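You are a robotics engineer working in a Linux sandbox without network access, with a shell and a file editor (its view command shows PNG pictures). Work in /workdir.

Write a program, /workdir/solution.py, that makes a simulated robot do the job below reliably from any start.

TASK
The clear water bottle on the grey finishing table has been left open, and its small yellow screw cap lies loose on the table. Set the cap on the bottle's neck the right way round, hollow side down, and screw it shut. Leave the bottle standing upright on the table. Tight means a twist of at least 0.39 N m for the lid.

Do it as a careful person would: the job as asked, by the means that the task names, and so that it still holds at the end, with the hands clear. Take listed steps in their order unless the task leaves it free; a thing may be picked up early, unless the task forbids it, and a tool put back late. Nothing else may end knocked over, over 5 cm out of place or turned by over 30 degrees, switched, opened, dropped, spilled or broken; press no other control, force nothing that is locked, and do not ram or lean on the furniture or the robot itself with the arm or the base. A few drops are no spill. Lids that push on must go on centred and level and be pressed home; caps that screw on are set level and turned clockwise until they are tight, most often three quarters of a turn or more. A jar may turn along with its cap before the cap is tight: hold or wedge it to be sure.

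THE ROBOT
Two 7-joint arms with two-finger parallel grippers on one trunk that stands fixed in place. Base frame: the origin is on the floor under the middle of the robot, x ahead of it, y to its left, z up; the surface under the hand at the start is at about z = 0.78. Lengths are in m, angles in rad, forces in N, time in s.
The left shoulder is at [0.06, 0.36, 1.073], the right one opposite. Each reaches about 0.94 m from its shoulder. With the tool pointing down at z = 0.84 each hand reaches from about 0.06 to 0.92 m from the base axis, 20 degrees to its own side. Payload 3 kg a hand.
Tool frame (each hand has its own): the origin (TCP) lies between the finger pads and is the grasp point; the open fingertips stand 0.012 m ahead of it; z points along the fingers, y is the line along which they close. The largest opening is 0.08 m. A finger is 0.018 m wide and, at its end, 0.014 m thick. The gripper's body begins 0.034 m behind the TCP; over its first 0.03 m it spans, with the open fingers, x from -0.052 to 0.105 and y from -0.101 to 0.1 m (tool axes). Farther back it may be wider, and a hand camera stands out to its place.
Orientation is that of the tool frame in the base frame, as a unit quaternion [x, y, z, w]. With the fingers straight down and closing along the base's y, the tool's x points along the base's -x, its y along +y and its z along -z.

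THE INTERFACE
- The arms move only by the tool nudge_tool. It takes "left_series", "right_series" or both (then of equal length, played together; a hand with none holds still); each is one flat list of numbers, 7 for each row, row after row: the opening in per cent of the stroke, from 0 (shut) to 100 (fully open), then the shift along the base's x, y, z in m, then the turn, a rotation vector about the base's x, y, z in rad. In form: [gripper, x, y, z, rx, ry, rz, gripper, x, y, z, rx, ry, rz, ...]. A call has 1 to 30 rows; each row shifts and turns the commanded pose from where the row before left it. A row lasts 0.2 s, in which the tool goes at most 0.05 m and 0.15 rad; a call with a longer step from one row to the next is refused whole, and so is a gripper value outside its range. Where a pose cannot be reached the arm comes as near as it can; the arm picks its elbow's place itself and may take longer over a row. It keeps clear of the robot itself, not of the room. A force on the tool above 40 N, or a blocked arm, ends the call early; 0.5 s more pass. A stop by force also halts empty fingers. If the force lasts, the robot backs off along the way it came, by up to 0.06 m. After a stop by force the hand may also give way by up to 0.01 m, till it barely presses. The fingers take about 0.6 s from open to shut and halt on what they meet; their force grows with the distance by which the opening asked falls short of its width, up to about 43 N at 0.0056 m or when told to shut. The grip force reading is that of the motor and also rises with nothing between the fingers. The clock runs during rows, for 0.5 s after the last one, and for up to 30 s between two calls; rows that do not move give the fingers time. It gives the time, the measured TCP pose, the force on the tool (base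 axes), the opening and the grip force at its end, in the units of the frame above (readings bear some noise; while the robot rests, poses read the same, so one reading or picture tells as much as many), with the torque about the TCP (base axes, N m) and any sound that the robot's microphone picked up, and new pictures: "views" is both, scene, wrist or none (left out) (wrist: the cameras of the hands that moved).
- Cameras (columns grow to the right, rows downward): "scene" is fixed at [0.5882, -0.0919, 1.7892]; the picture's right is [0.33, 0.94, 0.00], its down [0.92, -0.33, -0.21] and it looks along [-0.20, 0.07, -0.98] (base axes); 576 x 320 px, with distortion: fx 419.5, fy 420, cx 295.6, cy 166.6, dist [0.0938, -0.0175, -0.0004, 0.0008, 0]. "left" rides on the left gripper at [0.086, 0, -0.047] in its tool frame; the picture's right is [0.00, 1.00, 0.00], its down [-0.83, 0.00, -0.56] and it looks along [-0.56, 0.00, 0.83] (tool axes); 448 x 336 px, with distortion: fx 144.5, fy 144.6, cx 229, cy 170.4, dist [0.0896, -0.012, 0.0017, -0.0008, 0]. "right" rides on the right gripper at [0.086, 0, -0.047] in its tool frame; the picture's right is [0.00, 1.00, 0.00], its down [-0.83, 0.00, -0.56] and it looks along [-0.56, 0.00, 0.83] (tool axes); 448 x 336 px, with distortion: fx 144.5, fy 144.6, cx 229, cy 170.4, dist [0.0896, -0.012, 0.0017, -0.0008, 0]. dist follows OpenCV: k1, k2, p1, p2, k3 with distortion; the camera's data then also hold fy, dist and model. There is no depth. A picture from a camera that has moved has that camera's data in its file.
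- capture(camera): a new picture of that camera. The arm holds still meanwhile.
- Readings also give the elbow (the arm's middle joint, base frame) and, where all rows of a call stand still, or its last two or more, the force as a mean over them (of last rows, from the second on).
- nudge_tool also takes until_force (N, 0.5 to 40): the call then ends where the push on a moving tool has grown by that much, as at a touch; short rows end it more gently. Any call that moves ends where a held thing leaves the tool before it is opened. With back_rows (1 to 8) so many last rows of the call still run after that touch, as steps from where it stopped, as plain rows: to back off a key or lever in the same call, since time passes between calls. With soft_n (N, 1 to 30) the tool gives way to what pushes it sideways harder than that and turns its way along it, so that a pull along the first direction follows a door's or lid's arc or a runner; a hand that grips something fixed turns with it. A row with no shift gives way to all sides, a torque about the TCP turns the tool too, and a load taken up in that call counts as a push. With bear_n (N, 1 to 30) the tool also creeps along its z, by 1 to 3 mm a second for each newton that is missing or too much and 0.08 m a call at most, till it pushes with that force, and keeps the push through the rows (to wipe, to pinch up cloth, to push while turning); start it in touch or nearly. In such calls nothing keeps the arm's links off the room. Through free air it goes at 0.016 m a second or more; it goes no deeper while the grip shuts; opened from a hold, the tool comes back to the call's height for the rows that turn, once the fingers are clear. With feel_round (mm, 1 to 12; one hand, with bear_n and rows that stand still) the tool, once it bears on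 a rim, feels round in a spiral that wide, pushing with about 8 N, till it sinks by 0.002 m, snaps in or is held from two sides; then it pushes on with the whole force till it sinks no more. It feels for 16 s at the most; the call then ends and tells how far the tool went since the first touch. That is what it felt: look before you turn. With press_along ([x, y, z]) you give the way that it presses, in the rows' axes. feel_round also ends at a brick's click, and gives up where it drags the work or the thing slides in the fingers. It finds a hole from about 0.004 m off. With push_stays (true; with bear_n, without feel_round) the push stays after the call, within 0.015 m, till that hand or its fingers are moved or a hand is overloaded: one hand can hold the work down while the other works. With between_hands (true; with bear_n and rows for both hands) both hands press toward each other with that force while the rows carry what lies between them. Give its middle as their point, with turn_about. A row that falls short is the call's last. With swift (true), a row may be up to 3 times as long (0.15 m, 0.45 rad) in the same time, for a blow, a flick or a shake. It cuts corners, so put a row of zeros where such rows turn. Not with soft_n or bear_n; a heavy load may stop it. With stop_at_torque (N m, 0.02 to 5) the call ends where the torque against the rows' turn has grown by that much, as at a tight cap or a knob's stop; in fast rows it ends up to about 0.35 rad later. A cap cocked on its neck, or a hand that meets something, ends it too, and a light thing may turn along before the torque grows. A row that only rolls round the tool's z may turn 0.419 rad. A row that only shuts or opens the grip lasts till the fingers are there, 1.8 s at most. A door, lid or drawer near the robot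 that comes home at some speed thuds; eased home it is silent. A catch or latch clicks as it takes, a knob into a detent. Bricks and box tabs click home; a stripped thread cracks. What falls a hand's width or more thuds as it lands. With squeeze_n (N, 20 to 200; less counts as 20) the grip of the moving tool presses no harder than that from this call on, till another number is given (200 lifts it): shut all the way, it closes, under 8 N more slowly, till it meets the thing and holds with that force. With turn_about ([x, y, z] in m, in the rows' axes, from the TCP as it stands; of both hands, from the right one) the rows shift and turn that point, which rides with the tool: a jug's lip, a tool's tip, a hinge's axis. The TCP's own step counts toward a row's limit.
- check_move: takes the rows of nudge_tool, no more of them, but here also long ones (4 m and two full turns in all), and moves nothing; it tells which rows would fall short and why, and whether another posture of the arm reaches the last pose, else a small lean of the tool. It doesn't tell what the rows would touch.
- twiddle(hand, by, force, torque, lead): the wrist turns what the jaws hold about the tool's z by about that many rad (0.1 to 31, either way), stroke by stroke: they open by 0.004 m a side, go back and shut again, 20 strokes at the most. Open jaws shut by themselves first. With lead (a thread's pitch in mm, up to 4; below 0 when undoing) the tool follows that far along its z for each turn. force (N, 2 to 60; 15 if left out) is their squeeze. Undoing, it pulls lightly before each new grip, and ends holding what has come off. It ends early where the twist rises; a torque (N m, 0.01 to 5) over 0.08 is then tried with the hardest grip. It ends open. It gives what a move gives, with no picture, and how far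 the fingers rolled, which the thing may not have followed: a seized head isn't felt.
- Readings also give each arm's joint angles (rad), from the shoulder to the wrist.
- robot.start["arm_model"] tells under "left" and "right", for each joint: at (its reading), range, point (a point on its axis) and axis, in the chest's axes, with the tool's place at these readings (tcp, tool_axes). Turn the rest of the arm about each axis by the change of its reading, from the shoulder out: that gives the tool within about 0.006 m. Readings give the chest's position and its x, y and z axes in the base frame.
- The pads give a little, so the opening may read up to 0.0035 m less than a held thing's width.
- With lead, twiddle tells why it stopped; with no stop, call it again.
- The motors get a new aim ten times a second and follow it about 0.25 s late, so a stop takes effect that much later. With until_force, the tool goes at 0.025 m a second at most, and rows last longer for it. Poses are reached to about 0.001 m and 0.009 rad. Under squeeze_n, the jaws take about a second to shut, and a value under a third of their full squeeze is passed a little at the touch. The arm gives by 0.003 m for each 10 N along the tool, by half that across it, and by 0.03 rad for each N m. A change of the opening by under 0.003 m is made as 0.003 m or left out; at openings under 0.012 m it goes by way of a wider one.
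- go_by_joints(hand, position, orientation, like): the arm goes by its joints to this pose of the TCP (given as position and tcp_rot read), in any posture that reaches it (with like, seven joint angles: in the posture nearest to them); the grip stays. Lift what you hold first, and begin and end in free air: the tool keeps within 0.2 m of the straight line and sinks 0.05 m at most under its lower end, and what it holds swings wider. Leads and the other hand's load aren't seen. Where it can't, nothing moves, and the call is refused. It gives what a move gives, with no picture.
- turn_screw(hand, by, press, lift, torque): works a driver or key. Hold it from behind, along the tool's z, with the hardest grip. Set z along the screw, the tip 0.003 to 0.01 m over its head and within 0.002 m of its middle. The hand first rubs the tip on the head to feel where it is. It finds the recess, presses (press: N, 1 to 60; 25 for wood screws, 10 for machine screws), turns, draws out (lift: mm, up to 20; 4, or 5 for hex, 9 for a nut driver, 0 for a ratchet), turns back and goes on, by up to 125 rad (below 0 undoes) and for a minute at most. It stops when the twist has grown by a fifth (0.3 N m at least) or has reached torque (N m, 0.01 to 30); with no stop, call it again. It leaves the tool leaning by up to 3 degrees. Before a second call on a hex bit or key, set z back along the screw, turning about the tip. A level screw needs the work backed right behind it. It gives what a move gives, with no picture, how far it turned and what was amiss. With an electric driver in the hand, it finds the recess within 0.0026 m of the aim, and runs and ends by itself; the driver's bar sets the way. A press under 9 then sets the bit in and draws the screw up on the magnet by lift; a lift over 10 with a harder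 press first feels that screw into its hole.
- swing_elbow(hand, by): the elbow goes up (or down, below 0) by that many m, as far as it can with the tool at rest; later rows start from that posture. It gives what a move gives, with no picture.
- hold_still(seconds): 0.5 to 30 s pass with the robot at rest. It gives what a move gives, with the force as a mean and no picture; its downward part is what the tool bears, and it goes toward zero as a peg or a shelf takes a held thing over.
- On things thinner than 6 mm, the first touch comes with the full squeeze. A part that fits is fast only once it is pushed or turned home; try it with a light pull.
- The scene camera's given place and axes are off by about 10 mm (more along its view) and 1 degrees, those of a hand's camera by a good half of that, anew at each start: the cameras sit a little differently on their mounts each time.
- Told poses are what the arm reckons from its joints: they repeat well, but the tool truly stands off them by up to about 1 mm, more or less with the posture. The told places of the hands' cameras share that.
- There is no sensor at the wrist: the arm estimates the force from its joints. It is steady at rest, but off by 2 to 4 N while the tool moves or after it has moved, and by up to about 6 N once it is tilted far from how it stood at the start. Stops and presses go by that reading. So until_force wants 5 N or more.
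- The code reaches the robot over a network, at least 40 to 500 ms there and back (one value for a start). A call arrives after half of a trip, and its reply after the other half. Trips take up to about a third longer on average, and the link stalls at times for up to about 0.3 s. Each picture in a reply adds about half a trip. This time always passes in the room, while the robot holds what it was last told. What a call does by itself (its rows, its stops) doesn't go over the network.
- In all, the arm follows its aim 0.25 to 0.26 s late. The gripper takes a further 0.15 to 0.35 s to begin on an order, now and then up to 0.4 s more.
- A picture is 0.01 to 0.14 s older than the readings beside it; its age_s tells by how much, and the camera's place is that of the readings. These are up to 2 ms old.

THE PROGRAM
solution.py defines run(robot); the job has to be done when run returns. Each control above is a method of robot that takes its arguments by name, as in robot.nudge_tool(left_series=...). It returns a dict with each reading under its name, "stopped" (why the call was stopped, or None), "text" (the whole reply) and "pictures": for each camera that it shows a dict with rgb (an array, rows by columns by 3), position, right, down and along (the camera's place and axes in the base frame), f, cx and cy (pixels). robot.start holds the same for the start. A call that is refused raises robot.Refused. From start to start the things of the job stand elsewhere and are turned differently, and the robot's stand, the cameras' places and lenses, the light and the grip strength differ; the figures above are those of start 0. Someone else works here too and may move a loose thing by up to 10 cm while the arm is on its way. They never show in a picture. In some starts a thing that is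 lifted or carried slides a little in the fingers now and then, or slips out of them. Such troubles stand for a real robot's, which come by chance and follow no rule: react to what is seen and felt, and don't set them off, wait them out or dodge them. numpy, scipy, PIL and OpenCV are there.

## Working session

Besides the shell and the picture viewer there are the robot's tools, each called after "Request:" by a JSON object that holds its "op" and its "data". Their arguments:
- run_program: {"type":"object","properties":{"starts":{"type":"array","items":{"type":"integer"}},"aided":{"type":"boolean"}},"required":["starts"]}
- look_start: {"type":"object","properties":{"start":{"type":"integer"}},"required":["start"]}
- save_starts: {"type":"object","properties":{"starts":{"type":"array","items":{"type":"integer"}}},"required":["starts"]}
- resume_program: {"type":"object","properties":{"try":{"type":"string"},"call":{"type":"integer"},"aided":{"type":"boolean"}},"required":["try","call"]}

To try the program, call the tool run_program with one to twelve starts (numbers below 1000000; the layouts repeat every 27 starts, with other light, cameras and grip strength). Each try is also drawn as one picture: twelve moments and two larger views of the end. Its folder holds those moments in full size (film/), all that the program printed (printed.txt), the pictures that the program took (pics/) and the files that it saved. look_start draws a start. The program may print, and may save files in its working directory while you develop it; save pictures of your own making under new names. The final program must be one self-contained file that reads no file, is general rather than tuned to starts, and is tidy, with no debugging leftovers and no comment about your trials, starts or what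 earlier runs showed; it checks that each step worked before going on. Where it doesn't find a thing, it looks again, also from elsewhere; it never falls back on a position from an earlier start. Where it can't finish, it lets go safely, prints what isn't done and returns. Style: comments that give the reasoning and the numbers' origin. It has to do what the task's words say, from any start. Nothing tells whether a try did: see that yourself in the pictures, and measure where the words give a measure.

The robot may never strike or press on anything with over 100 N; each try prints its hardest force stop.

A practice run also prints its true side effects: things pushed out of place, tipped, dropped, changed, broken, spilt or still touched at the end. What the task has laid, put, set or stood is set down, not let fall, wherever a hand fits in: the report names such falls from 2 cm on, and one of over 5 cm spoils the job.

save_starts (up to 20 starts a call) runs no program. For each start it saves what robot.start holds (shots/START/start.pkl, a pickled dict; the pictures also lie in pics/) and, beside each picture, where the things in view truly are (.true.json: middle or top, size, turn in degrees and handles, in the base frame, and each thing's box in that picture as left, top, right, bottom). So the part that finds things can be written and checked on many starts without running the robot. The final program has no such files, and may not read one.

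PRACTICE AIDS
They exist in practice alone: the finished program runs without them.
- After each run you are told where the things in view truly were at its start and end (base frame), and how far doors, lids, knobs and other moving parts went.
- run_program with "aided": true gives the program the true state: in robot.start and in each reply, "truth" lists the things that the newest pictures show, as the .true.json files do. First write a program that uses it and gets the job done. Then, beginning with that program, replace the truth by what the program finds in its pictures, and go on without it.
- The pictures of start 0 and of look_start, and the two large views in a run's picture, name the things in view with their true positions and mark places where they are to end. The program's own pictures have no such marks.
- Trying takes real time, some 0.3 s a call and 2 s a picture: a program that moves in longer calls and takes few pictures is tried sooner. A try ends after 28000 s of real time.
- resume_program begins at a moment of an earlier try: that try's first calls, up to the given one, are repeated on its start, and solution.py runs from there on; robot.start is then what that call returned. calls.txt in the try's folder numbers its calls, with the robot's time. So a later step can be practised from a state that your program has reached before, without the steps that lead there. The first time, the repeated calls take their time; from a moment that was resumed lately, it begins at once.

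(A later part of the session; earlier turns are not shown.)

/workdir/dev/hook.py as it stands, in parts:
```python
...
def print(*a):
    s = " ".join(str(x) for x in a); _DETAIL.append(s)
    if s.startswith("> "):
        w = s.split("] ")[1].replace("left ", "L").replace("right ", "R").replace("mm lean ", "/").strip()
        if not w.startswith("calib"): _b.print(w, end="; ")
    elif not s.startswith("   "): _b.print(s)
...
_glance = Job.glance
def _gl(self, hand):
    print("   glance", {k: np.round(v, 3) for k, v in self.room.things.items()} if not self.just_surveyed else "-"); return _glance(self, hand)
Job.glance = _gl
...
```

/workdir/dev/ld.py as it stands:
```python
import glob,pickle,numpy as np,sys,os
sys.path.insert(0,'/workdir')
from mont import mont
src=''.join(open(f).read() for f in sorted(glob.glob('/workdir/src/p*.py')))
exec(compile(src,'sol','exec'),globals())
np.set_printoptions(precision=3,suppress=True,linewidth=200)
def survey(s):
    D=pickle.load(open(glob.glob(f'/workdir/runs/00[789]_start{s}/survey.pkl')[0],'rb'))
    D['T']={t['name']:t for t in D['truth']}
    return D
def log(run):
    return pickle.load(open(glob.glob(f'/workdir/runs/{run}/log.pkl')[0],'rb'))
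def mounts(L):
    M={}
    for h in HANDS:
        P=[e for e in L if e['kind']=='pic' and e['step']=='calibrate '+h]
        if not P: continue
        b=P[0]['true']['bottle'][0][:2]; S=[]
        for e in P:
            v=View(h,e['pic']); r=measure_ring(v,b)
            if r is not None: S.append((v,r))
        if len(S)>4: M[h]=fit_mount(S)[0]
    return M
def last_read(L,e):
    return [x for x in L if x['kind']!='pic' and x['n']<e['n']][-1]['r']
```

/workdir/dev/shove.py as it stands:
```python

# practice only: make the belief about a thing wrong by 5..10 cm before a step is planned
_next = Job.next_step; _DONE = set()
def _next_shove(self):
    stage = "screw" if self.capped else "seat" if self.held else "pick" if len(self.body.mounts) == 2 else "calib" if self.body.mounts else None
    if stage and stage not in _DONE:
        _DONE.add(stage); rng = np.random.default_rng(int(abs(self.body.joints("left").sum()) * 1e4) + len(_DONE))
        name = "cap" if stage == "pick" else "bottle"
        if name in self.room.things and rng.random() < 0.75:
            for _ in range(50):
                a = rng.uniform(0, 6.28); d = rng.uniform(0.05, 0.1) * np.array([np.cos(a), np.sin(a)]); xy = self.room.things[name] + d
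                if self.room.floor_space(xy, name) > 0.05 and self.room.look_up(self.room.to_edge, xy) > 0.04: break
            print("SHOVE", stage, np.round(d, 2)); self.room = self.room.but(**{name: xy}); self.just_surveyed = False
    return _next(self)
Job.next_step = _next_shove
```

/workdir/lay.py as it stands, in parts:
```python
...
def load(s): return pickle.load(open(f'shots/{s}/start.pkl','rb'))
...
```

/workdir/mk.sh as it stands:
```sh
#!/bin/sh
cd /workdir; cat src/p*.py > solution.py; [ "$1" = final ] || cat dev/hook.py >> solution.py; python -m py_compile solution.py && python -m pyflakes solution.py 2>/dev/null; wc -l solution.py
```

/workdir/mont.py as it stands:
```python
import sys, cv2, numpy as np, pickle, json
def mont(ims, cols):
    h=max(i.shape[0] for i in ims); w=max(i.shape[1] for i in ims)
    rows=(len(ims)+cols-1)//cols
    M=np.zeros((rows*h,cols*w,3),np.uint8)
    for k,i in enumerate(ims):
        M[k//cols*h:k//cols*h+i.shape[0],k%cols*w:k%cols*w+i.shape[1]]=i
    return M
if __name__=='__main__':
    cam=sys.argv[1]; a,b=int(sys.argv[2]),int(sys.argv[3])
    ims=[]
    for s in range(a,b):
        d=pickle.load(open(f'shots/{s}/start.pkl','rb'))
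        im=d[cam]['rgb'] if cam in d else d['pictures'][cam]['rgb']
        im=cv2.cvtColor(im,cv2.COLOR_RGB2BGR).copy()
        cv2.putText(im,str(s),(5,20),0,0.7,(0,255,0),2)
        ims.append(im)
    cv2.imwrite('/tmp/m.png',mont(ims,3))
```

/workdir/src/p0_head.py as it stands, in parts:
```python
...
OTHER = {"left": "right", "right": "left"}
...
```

Request:
{"op": "run_program", "data": {"starts": [160,161,163,166,167,170], "aided": true}}

```text
start 160: the program ran to its end; ended at 161 s after 102 calls; force stops 0; side effects: none; picture: runs/032_start160/film.png
truly, at the start (base frame, m): water bottle middle [0.567, -0.288, 0.909], turned 125.0 degrees; drink flask middle [0.62, 0.025, 0.906], turned -177.0 degrees
truly, at the end (base frame, m): water bottle middle [0.567, -0.286, 0.909], turned 125.0 degrees; lid middle [0.567, -0.286, 1.038], turned -149.0 degrees; drink flask middle [0.62, 0.025, 0.906], turned -177.0 degrees
survey; pick_cap L45/35; seat_cap L92/35; SHOVE screw [ 0.03 -0.06]
screw L42/-90 R117/0;   File "solution.py", line 1543, in f
    return g(self, *a, **k)
  File "solution.py", line 1360, in screw
    self.glance(hold.hand, in_view="bottle")
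    ~~~~~~~~~~~^^^^^^^^^^^^^^^^^^^^^^^^^^^^^
TypeError: _gl() got an unexpected keyword argument 'in_view'

end: {'cap': ([0.567, -0.286, 1.038], 0)} []

start 161: the program ran to its end; ended at 198 s after 113 calls; force stops 0; side effects: none; picture: runs/032_start161/film.png
truly, at the start (base frame, m): water bottle middle [0.662, -0.199, 0.909], turned -37.0 degrees; drink flask middle [0.404, -0.098, 0.906], turned -91.0 degrees; lid middle [0.421, 0.072, 0.786], turned -91.0 degrees
truly, at the end (base frame, m): water bottle middle [0.66, -0.201, 0.909], turned -37.0 degrees; lid middle [0.66, -0.201, 1.038], turned -52.0 degrees; statement stack middle [0.671, 0.16, 0.825], turned -87.0 degrees; drink flask middle [0.404, -0.098, 0.906], turned -91.0 degrees; statement stack middle [0.671, 0.16, 0.795], turned -91.0 degrees
survey; SHOVE pick [-0.05 -0.03]
pick_cap R40/15; Trouble: the cap is elsewhere than planned.
pick_cap R45/0; SHOVE seat [-0.09  0.03]
seat_cap R105/0; Trouble: the bottle is elsewhere than planned.
seat_cap R114/0; SHOVE screw [0.05 0.05]
screw L43/-90 R117/0;   File "solution.py", line 1543, in f
    return g(self, *a, **k)
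  File "solution.py", line 1360, in screw
    self.glance(hold.hand, in_view="bottle")
    ~~~~~~~~~~~^^^^^^^^^^^^^^^^^^^^^^^^^^^^^
TypeError: _gl() got an unexpected keyword argument 'in_view'

end: {'cap': ([0.66, -0.201, 1.038], 0)} []

start 163: the program ran to its end; ended at 320 s after 198 calls; force stops 0; side effects: none; picture: runs/032_start163/film.png
truly, at the start (base frame, m): water bottle middle [0.683, -0.132, 0.909], turned 131.0 degrees; drink flask middle [0.605, -0.058, 0.906], turned -133.0 degrees
truly, at the end (base frame, m): water bottle middle [0.682, -0.134, 0.909], turned 131.0 degrees; lid middle [0.682, -0.134, 1.038], turned 155.0 degrees; drink flask middle [0.605, -0.058, 0.906], turned -133.0 degrees
survey; SHOVE pick [-0.06  0.  ]
pick_cap R52/15; Trouble: the cap is elsewhere than planned.
pick_cap L54/25; SHOVE seat [ 0.07 -0.01]
lay_cap L54/25; pick_cap R50/0; Trouble: what was held has left the fingers.
survey; saw cap [0.4888 0.0297] 0.78 true (array([0.546, 0.08 , 0.809]), 25)
pick_cap R53/0; turn_over R36/-90 L95/-65; seat_cap L50/25; screw R37/-90 L50/20;   File "solution.py", line 1543, in f
    return g(self, *a, **k)
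  File "solution.py", line 1360, in screw
    self.glance(hold.hand, in_view="bottle")
    ~~~~~~~~~~~^^^^^^^^^^^^^^^^^^^^^^^^^^^^^
TypeError: _gl() got an unexpected keyword argument 'in_view'

end: {'cap': ([0.682, -0.134, 1.038], 0)} []

start 166: the program ran to its end; ended at 142 s after 103 calls; force stops 0; side effects: none; picture: runs/032_start166/film.png
truly, at the start (base frame, m): water bottle middle [0.741, 0.046, 0.909], turned -168.0 degrees; drink flask middle [0.503, -0.07, 0.906], turned -87.0 degrees; lid middle [0.442, 0.16, 0.786], turned -87.0 degrees; statement stack middle [0.687, 0.262, 0.825], turned -83.0 degrees
truly, at the end (base frame, m): water bottle middle [0.74, 0.045, 0.909], turned -169.0 degrees; lid middle [0.74, 0.045, 1.038], turned -11.0 degrees; drink flask middle [0.503, -0.07, 0.906], turned -87.0 degrees; statement stack middle [0.687, 0.262, 0.825], turned -83.0 degrees; statement stack middle [0.687, 0.262, 0.795], turned -87.0 degrees
survey; pick_cap L60/0; seat_cap L114/0; SHOVE screw [ 0.02 -0.07]
screw L44/-90 R112/20;   File "solution.py", line 1543, in f
    return g(self, *a, **k)
  File "solution.py", line 1360, in screw
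    self.glance(hold.hand, in_view="bottle")
    ~~~~~~~~~~~^^^^^^^^^^^^^^^^^^^^^^^^^^^^^
TypeError: _gl() got an unexpected keyword argument 'in_view'

end: {'cap': ([0.74, 0.045, 1.038], 0)} []

start 167: the program ran to its end; ended at 183 s after 131 calls; force stops 0; side effects: none; picture: runs/032_start167/film.png
truly, at the start (base frame, m): water bottle middle [0.573, 0.003, 0.909], turned 98.0 degrees; drink flask middle [0.422, -0.055, 0.906], turned -96.0 degrees; lid middle [0.466, 0.112, 0.786], turned -96.0 degrees; statement stack middle [0.724, 0.176, 0.825], turned -92.0 degrees; statement stack middle [0.724, 0.176, 0.795], turned -96.0 degrees
truly, at the end (base frame, m): water bottle middle [0.573, 0.003, 0.909], turned 98.0 degrees; lid middle [0.573, 0.003, 1.038], turned -49.0 degrees; drink flask middle [0.422, -0.055, 0.906], turned -96.0 degrees
survey; SHOVE calib [ 0.05 -0.03]
Trouble: the right camera has too few sightings of the bottle's ring that agree.
survey; saw cap [0.4612 0.1132] 0.78 true (array([0.466, 0.112, 0.786]), 0)
pick_cap R37/0; SHOVE seat [-0.08  0.01]
seat_cap R47/0; Trouble: the bottle is elsewhere than planned.
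seat_cap R64/0; SHOVE screw [-0.03 -0.08]
screw R47/-90 L44/0;   File "solution.py", line 1543, in f
    return g(self, *a, **k)
  File "solution.py", line 1360, in screw
    self.glance(hold.hand, in_view="bottle")
    ~~~~~~~~~~~^^^^^^^^^^^^^^^^^^^^^^^^^^^^^
TypeError: _gl() got an unexpected keyword argument 'in_view'

end: {'cap': ([0.573, 0.003, 1.038], 0)} []

start 170: the program ran to its end; ended at 422 s after 220 calls; force stops 0; side effects: purple bottle was pushed out of place; picture: runs/032_start170/film.png
truly, at the start (base frame, m): water bottle middle [0.582, 0.002, 0.909], turned -25.0 degrees; drink flask middle [0.668, 0.146, 0.906], turned -173.0 degrees
truly, at the end (base frame, m): water bottle middle [0.581, 0.0, 0.909], turned -25.0 degrees; lid middle [0.581, 0.0, 1.038], turned 91.0 degrees; drink flask middle [0.75, -0.047, 0.906], turned -170.0 degrees
survey; SHOVE calib [ 0.06 -0.01]
Trouble: the right camera has too few sightings of the bottle's ring that agree.
survey; saw cap [0.8467 0.0911] 0.78 true (array([0.845, 0.096, 0.786]), 0)
SHOVE pick [ 0.05 -0.02]
carry flask L48/20; pick_cap L27/42; Trouble: the cap is elsewhere than planned.
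pick_cap L51/25; Trouble: what was held has left the fingers.
survey; saw cap [0.7336 0.1316] 0.78 true (array([0.736, 0.128, 0.789]), 170)
pick_cap L49/0; SHOVE seat [0.04 0.05]
turn_over L77/90 R110/-90; seat_cap R87/0; Trouble: the bottle is elsewhere than planned.
seat_cap R66/0; SHOVE screw [0.06 0.  ]
screw L45/-90 R41/0;   File "solution.py", line 1543, in f
    return g(self, *a, **k)
  File "solution.py", line 1360, in screw
    self.glance(hold.hand, in_view="bottle")
    ~~~~~~~~~~~^^^^^^^^^^^^^^^^^^^^^^^^^^^^^
TypeError: _gl() got an unexpected keyword argument 'in_view'

end: {'cap': ([0.581, 0.0, 1.038], 0)} []
```

```bash
cd /workdir; sed -i 's/def _gl(self, hand):/def _gl(self, hand, **kw):/; s/return _glance(self, hand)$/return _glance(self, hand, **kw)/' dev/hook.py; grep -n "_glance" dev/hook.py | cut -c1-220; ./mk.sh; cat dev/shove.py >> solution.py
```

```text
69:_glance = Job.glance
71:    print("   glance", {k: np.round(v, 3) for k, v in self.room.things.items()} if not self.just_surveyed else "-"); return _glance(self, hand, **kw)
1591 solution.py
```

Request:
{"op": "run_program", "data": {"starts": [160,161,166,172,173,174], "aided": true}}

```text
start 160: the program ran to its end; ended at 447 s after 254 calls; force stops 0; side effects: none; picture: runs/033_start160/film.png
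truly, at the start (base frame, m): water bottle middle [0.567, -0.288, 0.909], turned 125.0 degrees; drink flask middle [0.62, 0.025, 0.906], turned -177.0 degrees
truly, at the end (base frame, m): water bottle middle [0.567, -0.286, 0.909], turned 124.0 degrees; lid middle [0.567, -0.286, 1.035], turned -56.0 degrees
survey; SHOVE calib [ 0.08 -0.06]
Trouble: the right camera has too few sightings of the bottle's ring that agree.
survey; saw cap [0.8267 0.0879] 0.78 true (array([0.823, 0.085, 0.786]), 0)
SHOVE pick [0.05 0.08]
pick_cap L45/35; Trouble: the cap is elsewhere than planned.
pick_cap L45/35; SHOVE seat [ 0.05 -0.05]
lay_cap L45/35; carry bottle R159/0; Trouble: the bottle is elsewhere than planned.
pick_cap L45/35; seat_cap L78/35; screw R49/-90 L78/20; Done: the bottle is screwed shut.
end: {'cap': ([0.567, -0.286, 1.035], 0)} ['stroke 257 True False', 'stroke 287 False True']

start 161: the program ran to its end; ended at 302 s after 166 calls; force stops 0; side effects: none; picture: runs/033_start161/film.png
truly, at the start (base frame, m): water bottle middle [0.662, -0.199, 0.909], turned -37.0 degrees; drink flask middle [0.404, -0.098, 0.906], turned -91.0 degrees; lid middle [0.421, 0.072, 0.786], turned -91.0 degrees
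truly, at the end (base frame, m): water bottle middle [0.66, -0.199, 0.909], turned -38.0 degrees
survey; pick_cap R43/0; SHOVE seat [0.06 0.05]
seat_cap R114/0; Trouble: the bottle is elsewhere than planned.
seat_cap R114/0; SHOVE screw [-0.03  0.04]
screw L43/-90 R114/0; Trouble: the bottle seems to have been moved.
survey; saw cap None 1.03175 true (array([ 0.662, -0.199,  1.038]), 0)
screw L43/-90 R117/0; Done: the bottle is screwed shut.
end: {'cap': ([0.66, -0.199, 1.035], 0)} ['stroke 256 True False', 'stroke 270 False True']

start 166: the program ran to its end; ended at 343 s after 238 calls; force stops 0; side effects: none; picture: runs/033_start166/film.png
truly, at the start (base frame, m): water bottle middle [0.741, 0.046, 0.909], turned -168.0 degrees; drink flask middle [0.503, -0.07, 0.906], turned -87.0 degrees; lid middle [0.442, 0.16, 0.786], turned -87.0 degrees; statement stack middle [0.687, 0.262, 0.825], turned -83.0 degrees
truly, at the end (base frame, m): water bottle middle [0.739, 0.045, 0.909], turned -169.0 degrees
survey; SHOVE calib [0.04 0.03]
SHOVE pick [-0.01  0.06]
pick_cap L52/0; Trouble: the cap is elsewhere than planned.
pick_cap L60/0; SHOVE seat [0.07 0.06]
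lay_cap L60/0; pick_cap L52/25; seat_cap L113/25; Trouble: the bottle is not where it was.
survey; saw cap None 0.78 true (array([0.664, 0.208, 1.192]), 25)
seat_cap L113/25; SHOVE screw [-0.01 -0.09]
screw L44/-90 R116/0; Trouble: the bottle seems to have been moved.
survey; saw cap None 1.03175 true (array([0.74 , 0.046, 1.038]), 0)
screw R42/-90 L117/0; Done: the bottle is screwed shut.
end: {'cap': ([0.739, 0.045, 1.035], 0)} ['stroke 256 True False', 'stroke 286 False True']

start 172: the program ran to its end; ended at 420 s after 238 calls; force stops 0; side effects: none; picture: runs/033_start172/film.png
truly, at the start (base frame, m): water bottle middle [0.673, -0.13, 0.909], turned -120.0 degrees; drink flask middle [0.597, 0.095, 0.906], turned -140.0 degrees
truly, at the end (base frame, m): water bottle middle [0.674, -0.129, 0.909], turned -122.0 degrees
survey; SHOVE calib [0.06 0.04]
Trouble: the right camera has too few sightings of the bottle's ring that agree.
survey; saw cap [0.7892 0.1282] 0.78 true (array([0.79 , 0.129, 0.786]), 0)
SHOVE pick [-0.01  0.06]
pick_cap L56/25; Trouble: the cap is elsewhere than planned.
pick_cap L45/35; SHOVE seat [0.05 0.03]
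seat_cap L110/35; Trouble: the bottle is elsewhere than planned.
seat_cap L110/35; SHOVE screw [0.06 0.02]
screw R42/-90 L112/20; Trouble: the bottle seems to have been moved.
survey; saw cap None 1.03175 true (array([ 0.674, -0.129,  1.038]), 0)
screw L42/-90 R117/0; Done: the bottle is screwed shut.
end: {'cap': ([0.674, -0.129, 1.035], 0)} ['stroke 251 True False', 'stroke 270 False True']

start 173: the program ran to its end; ended at 374 s after 245 calls; force stops 0; side effects: none; picture: runs/033_start173/film.png
truly, at the start (base frame, m): water bottle middle [0.839, -0.155, 0.909], turned 2.0 degrees; drink flask middle [0.468, -0.202, 0.906], turned -94.0 degrees; statement stack middle [0.692, 0.144, 0.825], turned -90.0 degrees; statement stack middle [0.692, 0.144, 0.795], turned -94.0 degrees
truly, at the end (base frame, m): water bottle middle [0.805, -0.154, 0.909], turned 0.0 degrees
survey; SHOVE calib [-0.04  0.06]
Trouble: the right camera has too few sightings of the bottle's ring that agree.
survey; saw cap [0.4362 0.0709] 0.78 true (array([0.437, 0.071, 0.786]), 0)
SHOVE pick [-0.  -0.1]
carry bottle R164/20; pick_cap R49/25; Trouble: the cap is elsewhere than planned.
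pick_cap R53/25; seat_cap R113/25; SHOVE screw [ 0.04 -0.06]
carry bottle R166/20; Trouble: the bottle is elsewhere than planned.
screw L45/-90 R112/20; Done: the bottle is screwed shut.
end: {'cap': ([0.805, -0.154, 1.035], 0)} ['stroke 255 True False', 'stroke 280 False True']

start 174: the program ran to its end; ended at 319 s after 197 calls; force stops 0; side effects: none; picture: runs/033_start174/film.png
truly, at the start (base frame, m): water bottle middle [0.855, -0.043, 0.909], turned 91.0 degrees; drink flask middle [0.639, 0.233, 0.906], turned -141.0 degrees; lid middle [0.795, 0.31, 0.786], turned -141.0 degrees
truly, at the end (base frame, m): water bottle middle [0.82, -0.044, 0.909], turned 91.0 degrees
survey; SHOVE calib [-0.06  0.01]
Trouble: the right camera has too few sightings of the bottle's ring that agree.
survey; saw cap [0.7971 0.3058] 0.78 true (array([0.795, 0.31 , 0.786]), 0)
carry bottle L121/40; pick_cap L37/42; seat_cap L108/42; Trouble: what was held has left the fingers.
survey; saw cap [0.9746 0.3945] 0.78 true (array([0.973, 0.397, 0.786]), 180)
Trouble: no clear way to do the job was found.
survey; saw cap [0.9752 0.3988] 0.78 true (array([0.973, 0.397, 0.786]), 180)
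Trouble: no clear way to do the job was found.
survey; saw cap [0.9745 0.3975] 0.78 true (array([0.973, 0.397, 0.786]), 180)
Trouble: no clear way to do the job was found.
survey; saw cap [0.9737 0.394 ] 0.78 true (array([0.973, 0.397, 0.786]), 180)
Trouble: no clear way to do the job was found.
Not done: the cap is not on the bottle.
end: {'cap': ([0.973, 0.397, 0.786], 180)} []
```

```bash
cd /workdir; grep -n -A14 "pick_cap" runs/033_start174/detail.txt | cut -c1-200| head -30; cat dev/t25.py; grep -h "left the tool" runs/0{17,18,19,29,31,32,33}_*/detail.txt | awk '{print $4,$5,$6,$7,$8,$9}' | sort | uniq -c; for r in 017 018 019 029 031 032 033; do echo $r $(ls -d runs/${r}_* | wc -l) $(grep -c "has left the fingers" runs/${r}_*/printed.txt | grep -v ":0" | sed 's/runs.//; s/.printed.txt//'); done
```

```text
22:> [115 t=188] pick_cap left 37mm lean 42
23-   glance {'bottle': array([ 0.821, -0.044]), 'cap': array([0.794, 0.31 ]), 'flask': array([0.638, 0.234])}
24-   measure_ring #124 None  None
25-   measure_ring #124 None  None
26-   measure_flask #124 [0.6403 0.2343] err [1.3 1.3]mm (3.6, 0.88)
27-   measure_cap #126 [0.795  0.3102] err [-0.   0.2]mm (0.5, 1.0)
28-   touch #130 True [0.7955 0.3106 0.7959] model 782.3
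29-> [136 t=223] seat_cap left 108mm lean 42
30-   ## cap [0.788 0.339 1.101] -> [0.975 0.395 0.793] tilt 168 at call 137 t=225.3
31-   ## call 137 go_by_joints stopped: stopped (left hand): the held thing left the tool; the commanded pose is now the measured one
32-   ## call 137 heard: thud
33-Trouble: what was held has left the fingers.
34-> [139 t=228] survey 
35-saw cap [0.9746 0.3945] 0.78 true (array([0.973, 0.397, 0.786]), 180)
36-Trouble: no clear way to do the job was found.
from ld import *
run,a,b,h=sys.argv[1],int(sys.argv[2]),int(sys.argv[3]),sys.argv[4]
for e in log(run)['log']:
    if a<=e['n']<=b and e['kind']!='pic':
        r=e['r']; A=e['args']
        t=[(t['name'][:4],np.array(t['centre']).tolist(),t['tilt'],t['yaw']) for t in r.get('truth',[]) if t['name'] in('lid','statement stack')]
        ax=Rotation.from_quat(r[h+'_tcp_rot']).as_matrix()
        print(e['n'],r['time'],e['kind'][:5],np.array(r[h+'_position']),'z',ax[:,2],'x',ax[:,0],r[h+'_width'],np.round(r[h+'_force']),t,(r['stopped'] or '')[:30])
      3 go_by_joints stopped: stopped (left hand): the
      1 nudge_tool stopped: stopped in row 1
      2 nudge_tool stopped: stopped in row 11
      1 nudge_tool stopped: stopped in row 2
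      1 nudge_tool stopped: stopped in row 4
      1 nudge_tool stopped: stopped in row 5
      2 nudge_tool stopped: stopped in row 7
      2 nudge_tool stopped: stopped in row 8
017 12 017_start89:1 017_start93:2 017_start95:1
018 12 018_start103:3 018_start105:1 018_start89:2
019 12 019_start110:1 019_start115:2
029 12 029_start138:1 029_start143:1 029_start144:1 029_start146:1
031 12 031_start163:3 031_start166:1 031_start169:2
032 6 032_start163:1 032_start170:1
033 6 033_start174:1grep: runs/017_*/detail.txt: No such file or directory
grep: runs/018_*/detail.txt: No such file or directory
grep: runs/019_*/detail.txt: No such file or directory
```

```bash
cd /workdir; for f in runs/0{29,30,31,33}_*/detail.txt; do echo $(basename $(dirname $f)) $(grep "stroke" $f | grep -v end: | awk '{printf "%s%s ", $2, ($3=="True"?"s":"")}') $(grep twists $f | sed 's/twists//'); done | cut -c1-150; cat dev/t35.py
```

```text
029_start110 138 256s 280 [0.53 0.59 0.58 0.52 0.43 0.47 0.57 0.64 0.68]
029_start115 137 263s 284 [0.17 0.26 0.42 0.46 0.52 0.62 0.64 0.73]
029_start138 137 256s 296 [0.43 0.51 0.44 0.39 0.43 0.42 0.53 0.56 0.56 0.56 0.5 0.45 0.34 0.36]
029_start139 137 155s 195 239s 269 [-0.03 -0.05 -0.06 -0.15 0.04 -0.01 0.02 -0.06 -0.13 -0.16 -0.12 -0.11 -0.16 -0.06] [0.05 0.06 0.2 0.24 0.34 0.35 0
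029_start140 137 265s 276 [0.64 0.75 0.79 0.83]
029_start141 55 110 165 220 267s 277 [0.6 0.66 0.68 0.7 ]
029_start142 137 268s 304 [0.36 0.44 0.38 0.45 0.43 0.33 0.42 0.49 0.47 0.55 0.68 0.63 0.7 ]
029_start143 137 253s 272 [0.44 0.52 0.52 0.55 0.56 0.67 0.65]
029_start144 69 137 206 260s 287 [0.46 0.53 0.5 0.51 0.55 0.54 0.6 0.57 0.66 0.72]
029_start145 137 255s 276 [0.39 0.5 0.49 0.55 0.61 0.61 0.65 0.65]
029_start146 69 138 206 259s 269 [0.48 0.51 0.74 0.7 ]
029_start147 69 137 206 252s 268 [0.45 0.42 0.59 0.52 0.66 0.7 ]
030_start148 55 110 165 220 261s 272 [0.63 0.64 0.69 0.73]
030_start149 137 253s 266 [0.42 0.54 0.59 0.68 0.7 ]
030_start150 46 92 137 159s 198 244 251s 270 [0.07 0.22 0.12 0.12 0.25 0.2 0.23 0.17 0.13 0.13 0.22 0.29 0.23 0.19] [0.31 0.43 0.53 0.56 0.61 0.64 0.7
030_start151 137 259s 269 [0.52 0.66 0.72 0.71]
030_start152 68 137 205 256s 286 [0.59 0.61 0.56 0.62 0.58 0.58 0.62 0.51 0.6 0.67 0.74]
030_start153 69 137 206 257s 270 [0.56 0.59 0.62 0.66 0.63]
030_start154 137 254s 287 [0.33 0.39 0.48 0.53 0.51 0.43 0.42 0.47 0.58 0.57 0.66 0.65]
030_start155 137 264s 283 [0.56 0.51 0.54 0.57 0.6 0.68 0.65]
030_start156 137 185s 225 249s 288 [ 0.02 0.03 0.12 0.18 0.15 0.08 0.08 0.11 0.12 0.02 -0.01 0.01 0.01 0.05] [0.33 0.32 0.31 0.42 0.44 0.51 0.5 0.55 0
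030_start157
030_start158 138 261s 271 [0.63 0.69 0.64 0.56]
030_start159
031_start160 68 137 205 252s 279 [0.42 0.49 0.52 0.66 0.53 0.5 0.48 0.7 0.62 0.58]
031_start161 138 255s 271 [0.46 0.52 0.56 0.66 0.64 0.73]
031_start162 137 252s 271 [0.4 0.54 0.48 0.55 0.59 0.62 0.72]
031_start163 69 137 206 261s 272 [0.56 0.58 0.62 0.68]
031_start164 137 250s 269 [0.31 0.37 0.43 0.51 0.59 0.63 0.69]
031_start165 137 267s 294 [0.4 0.43 0.45 0.48 0.56 0.57 0.58 0.62 0.66 0.73]
031_start166
031_start167
031_start168 55 109 164 219 253s 277 [0.43 0.45 0.53 0.51 0.5 0.47 0.56 0.63 0.69]
031_start169 137 254s 273 [0.42 0.43 0.51 0.61 0.64 0.53 0.71]
031_start170 137 264s 274 [0.51 0.7 0.7 0.76]
031_start171 55 110 165 219 252s 279 [0.35 0.29 0.32 0.4 0.47 0.45 0.5 0.61 0.64 0.66]
033_start160 68 137 206 257s 287 [0.55 0.45 0.57 0.64 0.47 0.44 0.51 0.39 0.6 0.67 0.62]
033_start161 137 256s 270 [0.48 0.52 0.66 0.67 0.62]
033_start166 138 256s 286 [0.43 0.51 0.53 0.62 0.63 0.59 0.47 0.5 0.61 0.68 0.65]
033_start172 137 251s 270 [0.38 0.47 0.52 0.53 0.6 0.6 0.71]
033_start173 69 137 206 255s 280 [0.51 0.52 0.43 0.64 0.42 0.61 0.58 0.62 0.73]
033_start174
from ld import *
for f in sorted(glob.glob('/workdir/runs/029_*/log.pkl')+glob.glob('/workdir/runs/030_*/log.pkl')):
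    L=pickle.load(open(f,'rb'))['log']; rel=[]; F=0; tl=0
    for e in L:
        if e['kind']!='pic':
            T={t['name']:t for t in e['r'].get('truth',[])}
            F=max(F,*(np.linalg.norm(e['r'][h+'_force']) for h in HANDS))
            if 'water bottle' in T: tl=max(tl,T['water bottle']['tilt'])
            if e['step'].startswith('screw') and 'lid' in T and 'water bottle' in T: rel.append(T['water bottle']['yaw']-T['lid']['yaw'])
    if rel:
        u=np.unwrap(rel,period=360)-rel[0]; print(f[14:26],'max',u.max(),'end',u[-1],'maxF %.0f'%F,'max bottle tilt',tl)
```

```bash
cd /workdir/dev; sed -i "s#glob.glob('/workdir/runs/030_\*/log.pkl')#glob.glob('/workdir/runs/03[013]_*/log.pkl')#" t35.py; OMP_NUM_THREADS=1 python t35.py; cat > t42.py <<'E'
from ld import *
import matplotlib; matplotlib.use('Agg'); import matplotlib.pyplot as plt
plt.figure(figsize=(11,6))
for f in sorted(glob.glob('/workdir/runs/029_*/log.pkl')+glob.glob('/workdir/runs/03[013]_*/log.pkl')):
    L=pickle.load(open(f,'rb'))['log']; rel=[]; tw=[]; use=[]
    for e in L:
        if e['kind']!='pic' and e['step'].startswith('screw'):
            T={t['name']:t for t in e['r'].get('truth',[])}
            h=OTHER[e['step'].split()[1]]
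            if 'lid' in T and 'water bottle' in T:
                rel.append(T['water bottle']['yaw']-T['lid']['yaw']); tw.append((e['r'][h+'_wrist_torque'][2]-e['r'][OTHER[h]+'_wrist_torque'][2])/2)
                s=e['args'].get(h+'_series',[]); use.append(len(s)==7 and s[6]<0)
    if rel:
        u=np.unwrap(rel,period=360)-rel[0]; use=np.array(use); plt.plot(u[use],np.array(tw)[use],'.-',lw=.5)
plt.xlim(230,290); plt.grid(); plt.savefig('/tmp/m.png')
E
OMP_NUM_THREADS=1 python t42.py
```

```text
029_start110 max 265.0 end 264.0 maxF 5 max bottle tilt 1
029_start115 max 280.0 end 279.0 maxF 6 max bottle tilt 1
029_start138 max 265.0 end 263.0 maxF 6 max bottle tilt 1
029_start139 max 267.0 end 266.0 maxF 6 max bottle tilt 0
029_start140 max 266.0 end 265.0 maxF 5 max bottle tilt 1
029_start141 max 267.0 end 267.0 maxF 7 max bottle tilt 1
029_start142 max 282.0 end 282.0 maxF 7 max bottle tilt 1
029_start143 max 264.0 end 263.0 maxF 7 max bottle tilt 1
029_start144 max 268.0 end 267.0 maxF 9 max bottle tilt 1
029_start145 max 270.0 end 270.0 maxF 5 max bottle tilt 1
029_start146 max 266.0 end 266.0 maxF 7 max bottle tilt 1
029_start147 max 268.0 end 268.0 maxF 13 max bottle tilt 1
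030_start148 max 262.0 end 261.0 maxF 7 max bottle tilt 1
030_start149 max 265.0 end 265.0 maxF 6 max bottle tilt 1
030_start150 max 265.0 end 264.0 maxF 5 max bottle tilt 1
030_start151 max 264.0 end 263.0 maxF 6 max bottle tilt 1
030_start152 max 266.0 end 265.0 maxF 8 max bottle tilt 1
030_start153 max 263.0 end 262.0 maxF 5 max bottle tilt 1
030_start154 max 268.0 end 267.0 maxF 7 max bottle tilt 1
030_start155 max 271.0 end 271.0 maxF 8 max bottle tilt 0
030_start156 max 268.0 end 267.0 maxF 8 max bottle tilt 1
030_start158 max 269.0 end 269.0 maxF 5 max bottle tilt 1
031_start160 max 265.0 end 264.0 maxF 9 max bottle tilt 1
031_start161 max 267.0 end 266.0 maxF 10 max bottle tilt 0
031_start162 max 265.0 end 264.0 maxF 10 max bottle tilt 0
031_start163 max 263.0 end 262.0 maxF 7 max bottle tilt 6
031_start164 max 264.0 end 263.0 maxF 6 max bottle tilt 1
031_start165 max 285.0 end 285.0 maxF 6 max bottle tilt 5
031_start166 max 155.0 end 155.0 maxF 7 max bottle tilt 4
031_start168 max 265.0 end 264.0 maxF 6 max bottle tilt 1
031_start169 max 266.0 end 265.0 maxF 8 max bottle tilt 1
031_start170 max 270.0 end 270.0 maxF 7 max bottle tilt 3
031_start171 max 271.0 end 270.0 maxF 5 max bottle tilt 1
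033_start160 max 266.0 end 265.0 maxF 5 max bottle tilt 1
033_start161 max 264.0 end 263.0 maxF 12 max bottle tilt 0
033_start166 max 262.0 end 262.0 maxF 7 max bottle tilt 1
033_start172 max 264.0 end 264.0 maxF 4 max bottle tilt 1
033_start173 max 265.0 end 264.0 maxF 9 max bottle tilt 1Traceback (most recent call last):
  File "/workdir/dev/t42.py", line 2, in <module>
    import matplotlib; matplotlib.use('Agg'); import matplotlib.pyplot as plt
    ^^^^^^^^^^^^^^^^^
ModuleNotFoundError: No module named 'matplotlib'
```

View /tmp/m.png

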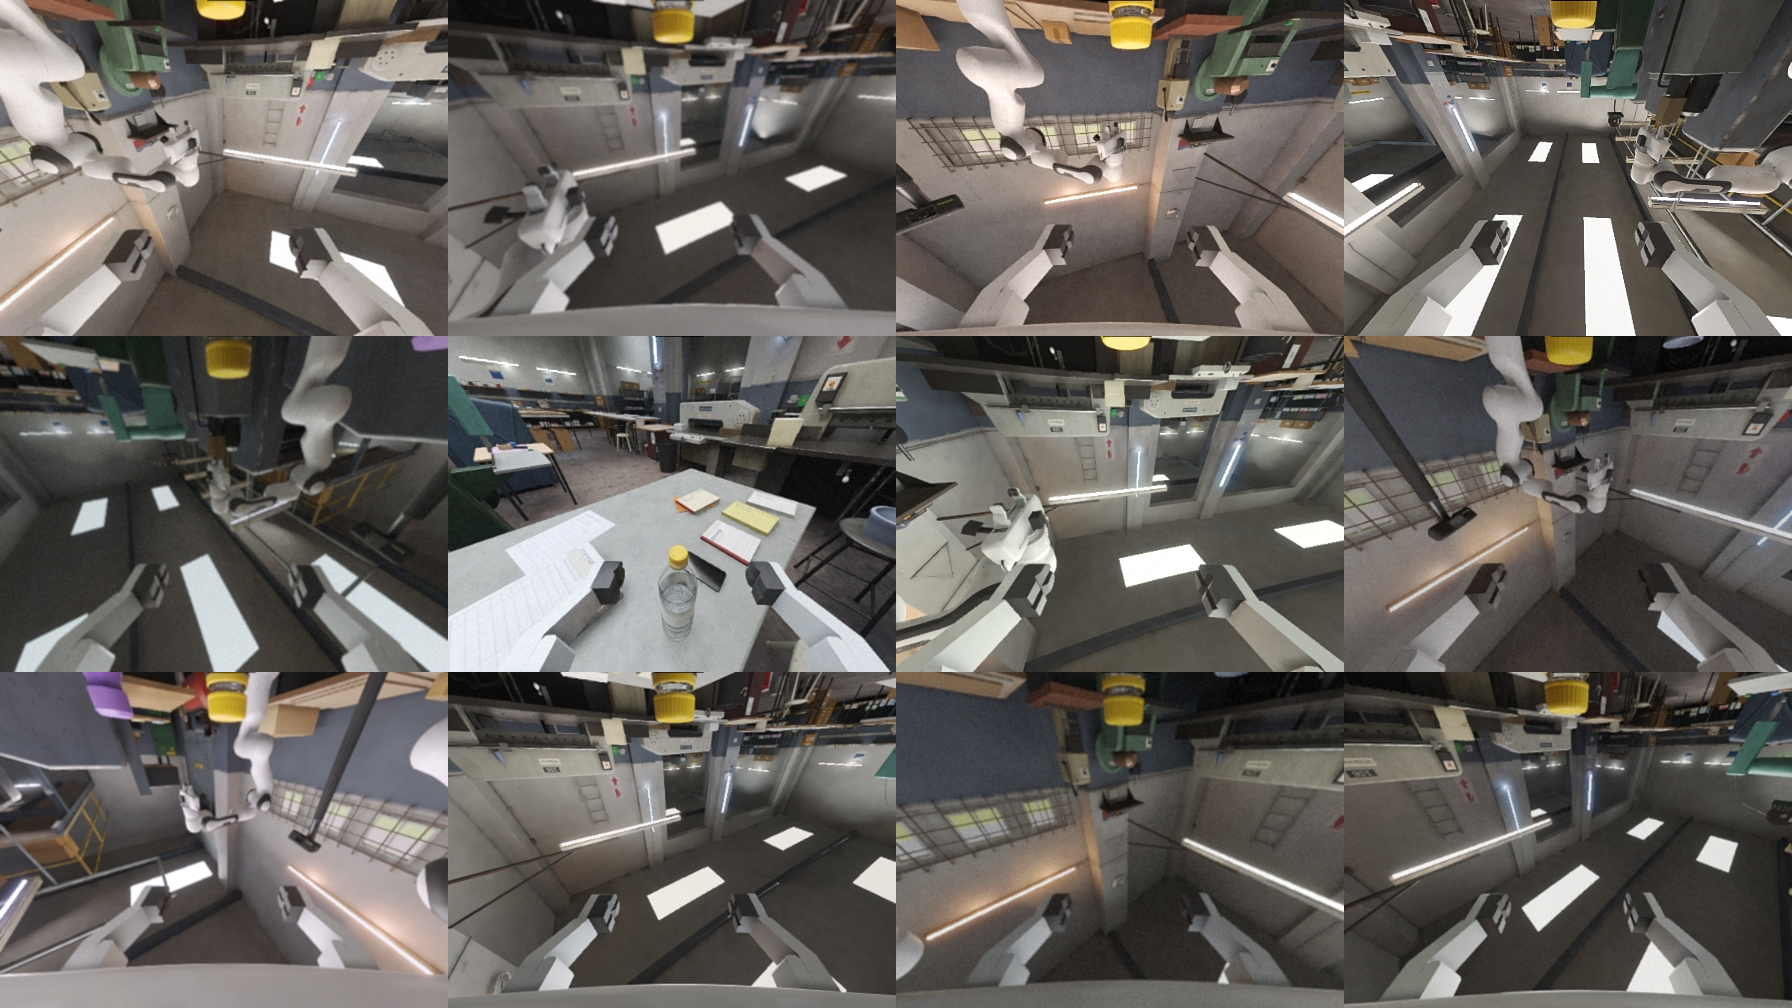

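```bash
cd /workdir/dev; cat > t42.py <<'E'
from ld import *
A=[]
for f in sorted(glob.glob('/workdir/runs/029_*/log.pkl')+glob.glob('/workdir/runs/03[013]_*/log.pkl')):
    L=pickle.load(open(f,'rb'))['log']; rel=[]; tw=[]; use=[]
    for e in L:
        if e['kind']!='pic' and e['step'].startswith('screw'):
            T={t['name']:t for t in e['r'].get('truth',[])}
            h=OTHER[e['step'].split()[1]]
            if 'lid' in T and 'water bottle' in T:
                rel.append(T['water bottle']['yaw']-T['lid']['yaw']); tw.append((e['r'][h+'_wrist_torque'][2],-e['r'][OTHER[h]+'_wrist_torque'][2]))
                s=e['args'].get(h+'_series',[]); use.append(len(s)==7 and s[6]<0)
    if any(use):
        u=np.unwrap(rel,period=360)-rel[0]; use=np.array(use); t=np.array(tw)[use]
        if f[14:17]=='029' or u[-1]<263: print(f[14:26],' '.join('%d:%.2f'%(a,b) for a,b in zip(u[use][-11:],t.mean(1)[-11:])),'end',u[-1])
        if u[-1]<275: A+=list(np.c_[u[use],t])
A=np.array(A)
for a in range(244,273,2):
    m=(A[:,0]>=a)&(A[:,0]<a+2)
    if m.any(): print(a,m.sum(),A[m,1:].mean(0),A[m,1:].std(0))
E
OMP_NUM_THREADS=1 python t42.py
```

```text
029_start110 257:0.46 260:0.53 260:0.52 260:0.45 260:0.37 260:0.41 260:0.51 263:0.58 265:0.61 end 264.0
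029_start115 264:0.26 267:0.35 269:0.51 272:0.55 275:0.61 278:0.72 279:0.74 280:0.82 end 279.0
029_start138 260:0.71 260:0.74 260:0.74 261:0.84 262:0.88 264:0.88 264:0.88 265:0.82 264:0.77 264:0.66 264:0.68 end 263.0
029_start139 243:0.23 246:0.24 248:0.39 251:0.42 253:0.52 255:0.53 258:0.64 261:0.68 263:0.77 265:0.88 267:0.95 end 266.0
029_start140 259:0.43 261:0.54 263:0.58 266:0.62 end 265.0
029_start141 262:0.88 263:0.94 265:0.96 267:0.98 end 267.0
029_start142 272:0.33 273:0.40 273:0.38 273:0.28 273:0.36 273:0.44 274:0.42 276:0.50 278:0.62 280:0.58 282:0.65 end 282.0
029_start143 255:0.07 257:0.15 257:0.15 258:0.18 259:0.19 262:0.30 264:0.28 end 263.0
029_start144 258:0.39 261:0.46 262:0.43 262:0.44 263:0.48 263:0.47 263:0.53 264:0.51 266:0.59 268:0.65 end 267.0
029_start145 256:0.43 259:0.53 261:0.53 263:0.58 265:0.65 267:0.65 270:0.69 270:0.69 end 270.0
029_start146 260:0.21 261:0.24 264:0.46 266:0.43 end 266.0
029_start147 258:-0.04 260:-0.07 262:0.10 263:0.04 266:0.17 268:0.21 end 268.0
030_start148 261:0.58 261:0.59 262:0.65 262:0.69 end 261.0
030_start153 258:0.56 260:0.58 262:0.61 263:0.66 262:0.62 end 262.0
031_start163 258:0.61 261:0.64 262:0.67 263:0.73 end 262.0
033_start166 255:0.32 257:0.41 258:0.43 259:0.52 260:0.53 260:0.49 259:0.37 259:0.40 261:0.51 262:0.58 262:0.55 end 262.0
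246 1 [0.15 0.33] [0. 0.]
248 1 [0.33 0.44] [0. 0.]
250 2 [0.465 0.315] [0.105 0.165]
252 5 [0.264 0.34 ] [0.146 0.278]
254 13 [0.401 0.218] [0.127 0.296]
256 20 [0.461 0.356] [0.094 0.345]
258 29 [0.444 0.415] [0.115 0.341]
260 58 [0.549 0.479] [0.119 0.285]
262 50 [0.583 0.584] [0.124 0.341]
264 47 [0.573 0.584] [0.228 0.367]
266 19 [0.71  0.523] [0.094 0.356]
268 9 [0.692 0.357] [0.089 0.239]
270 6 [0.772 0.54 ] [0.043 0.119]
```

```bash
cd /workdir; grep -h "cap-bottle" runs/0*/detail.txt runs/01[6-9]*/printed.txt | sed -E 's/.* z ([0-9.]+) tilt ([0-9]+).*/\1 \2/' | sort | uniq -c; grep -l "cap-bottle.* z 1.04" runs/0*/detail.txt; grep -h "cap-bottle.* z 1.04" runs/0*/detail.txt | cut -c1-160
```

```text
     69 1.038 0
     27 1.038 1
      1 1.039 1
      1 1.039 5
      1 1.039 6
      1 1.044 1
      2 1.045 1
      2 1.045 3
```

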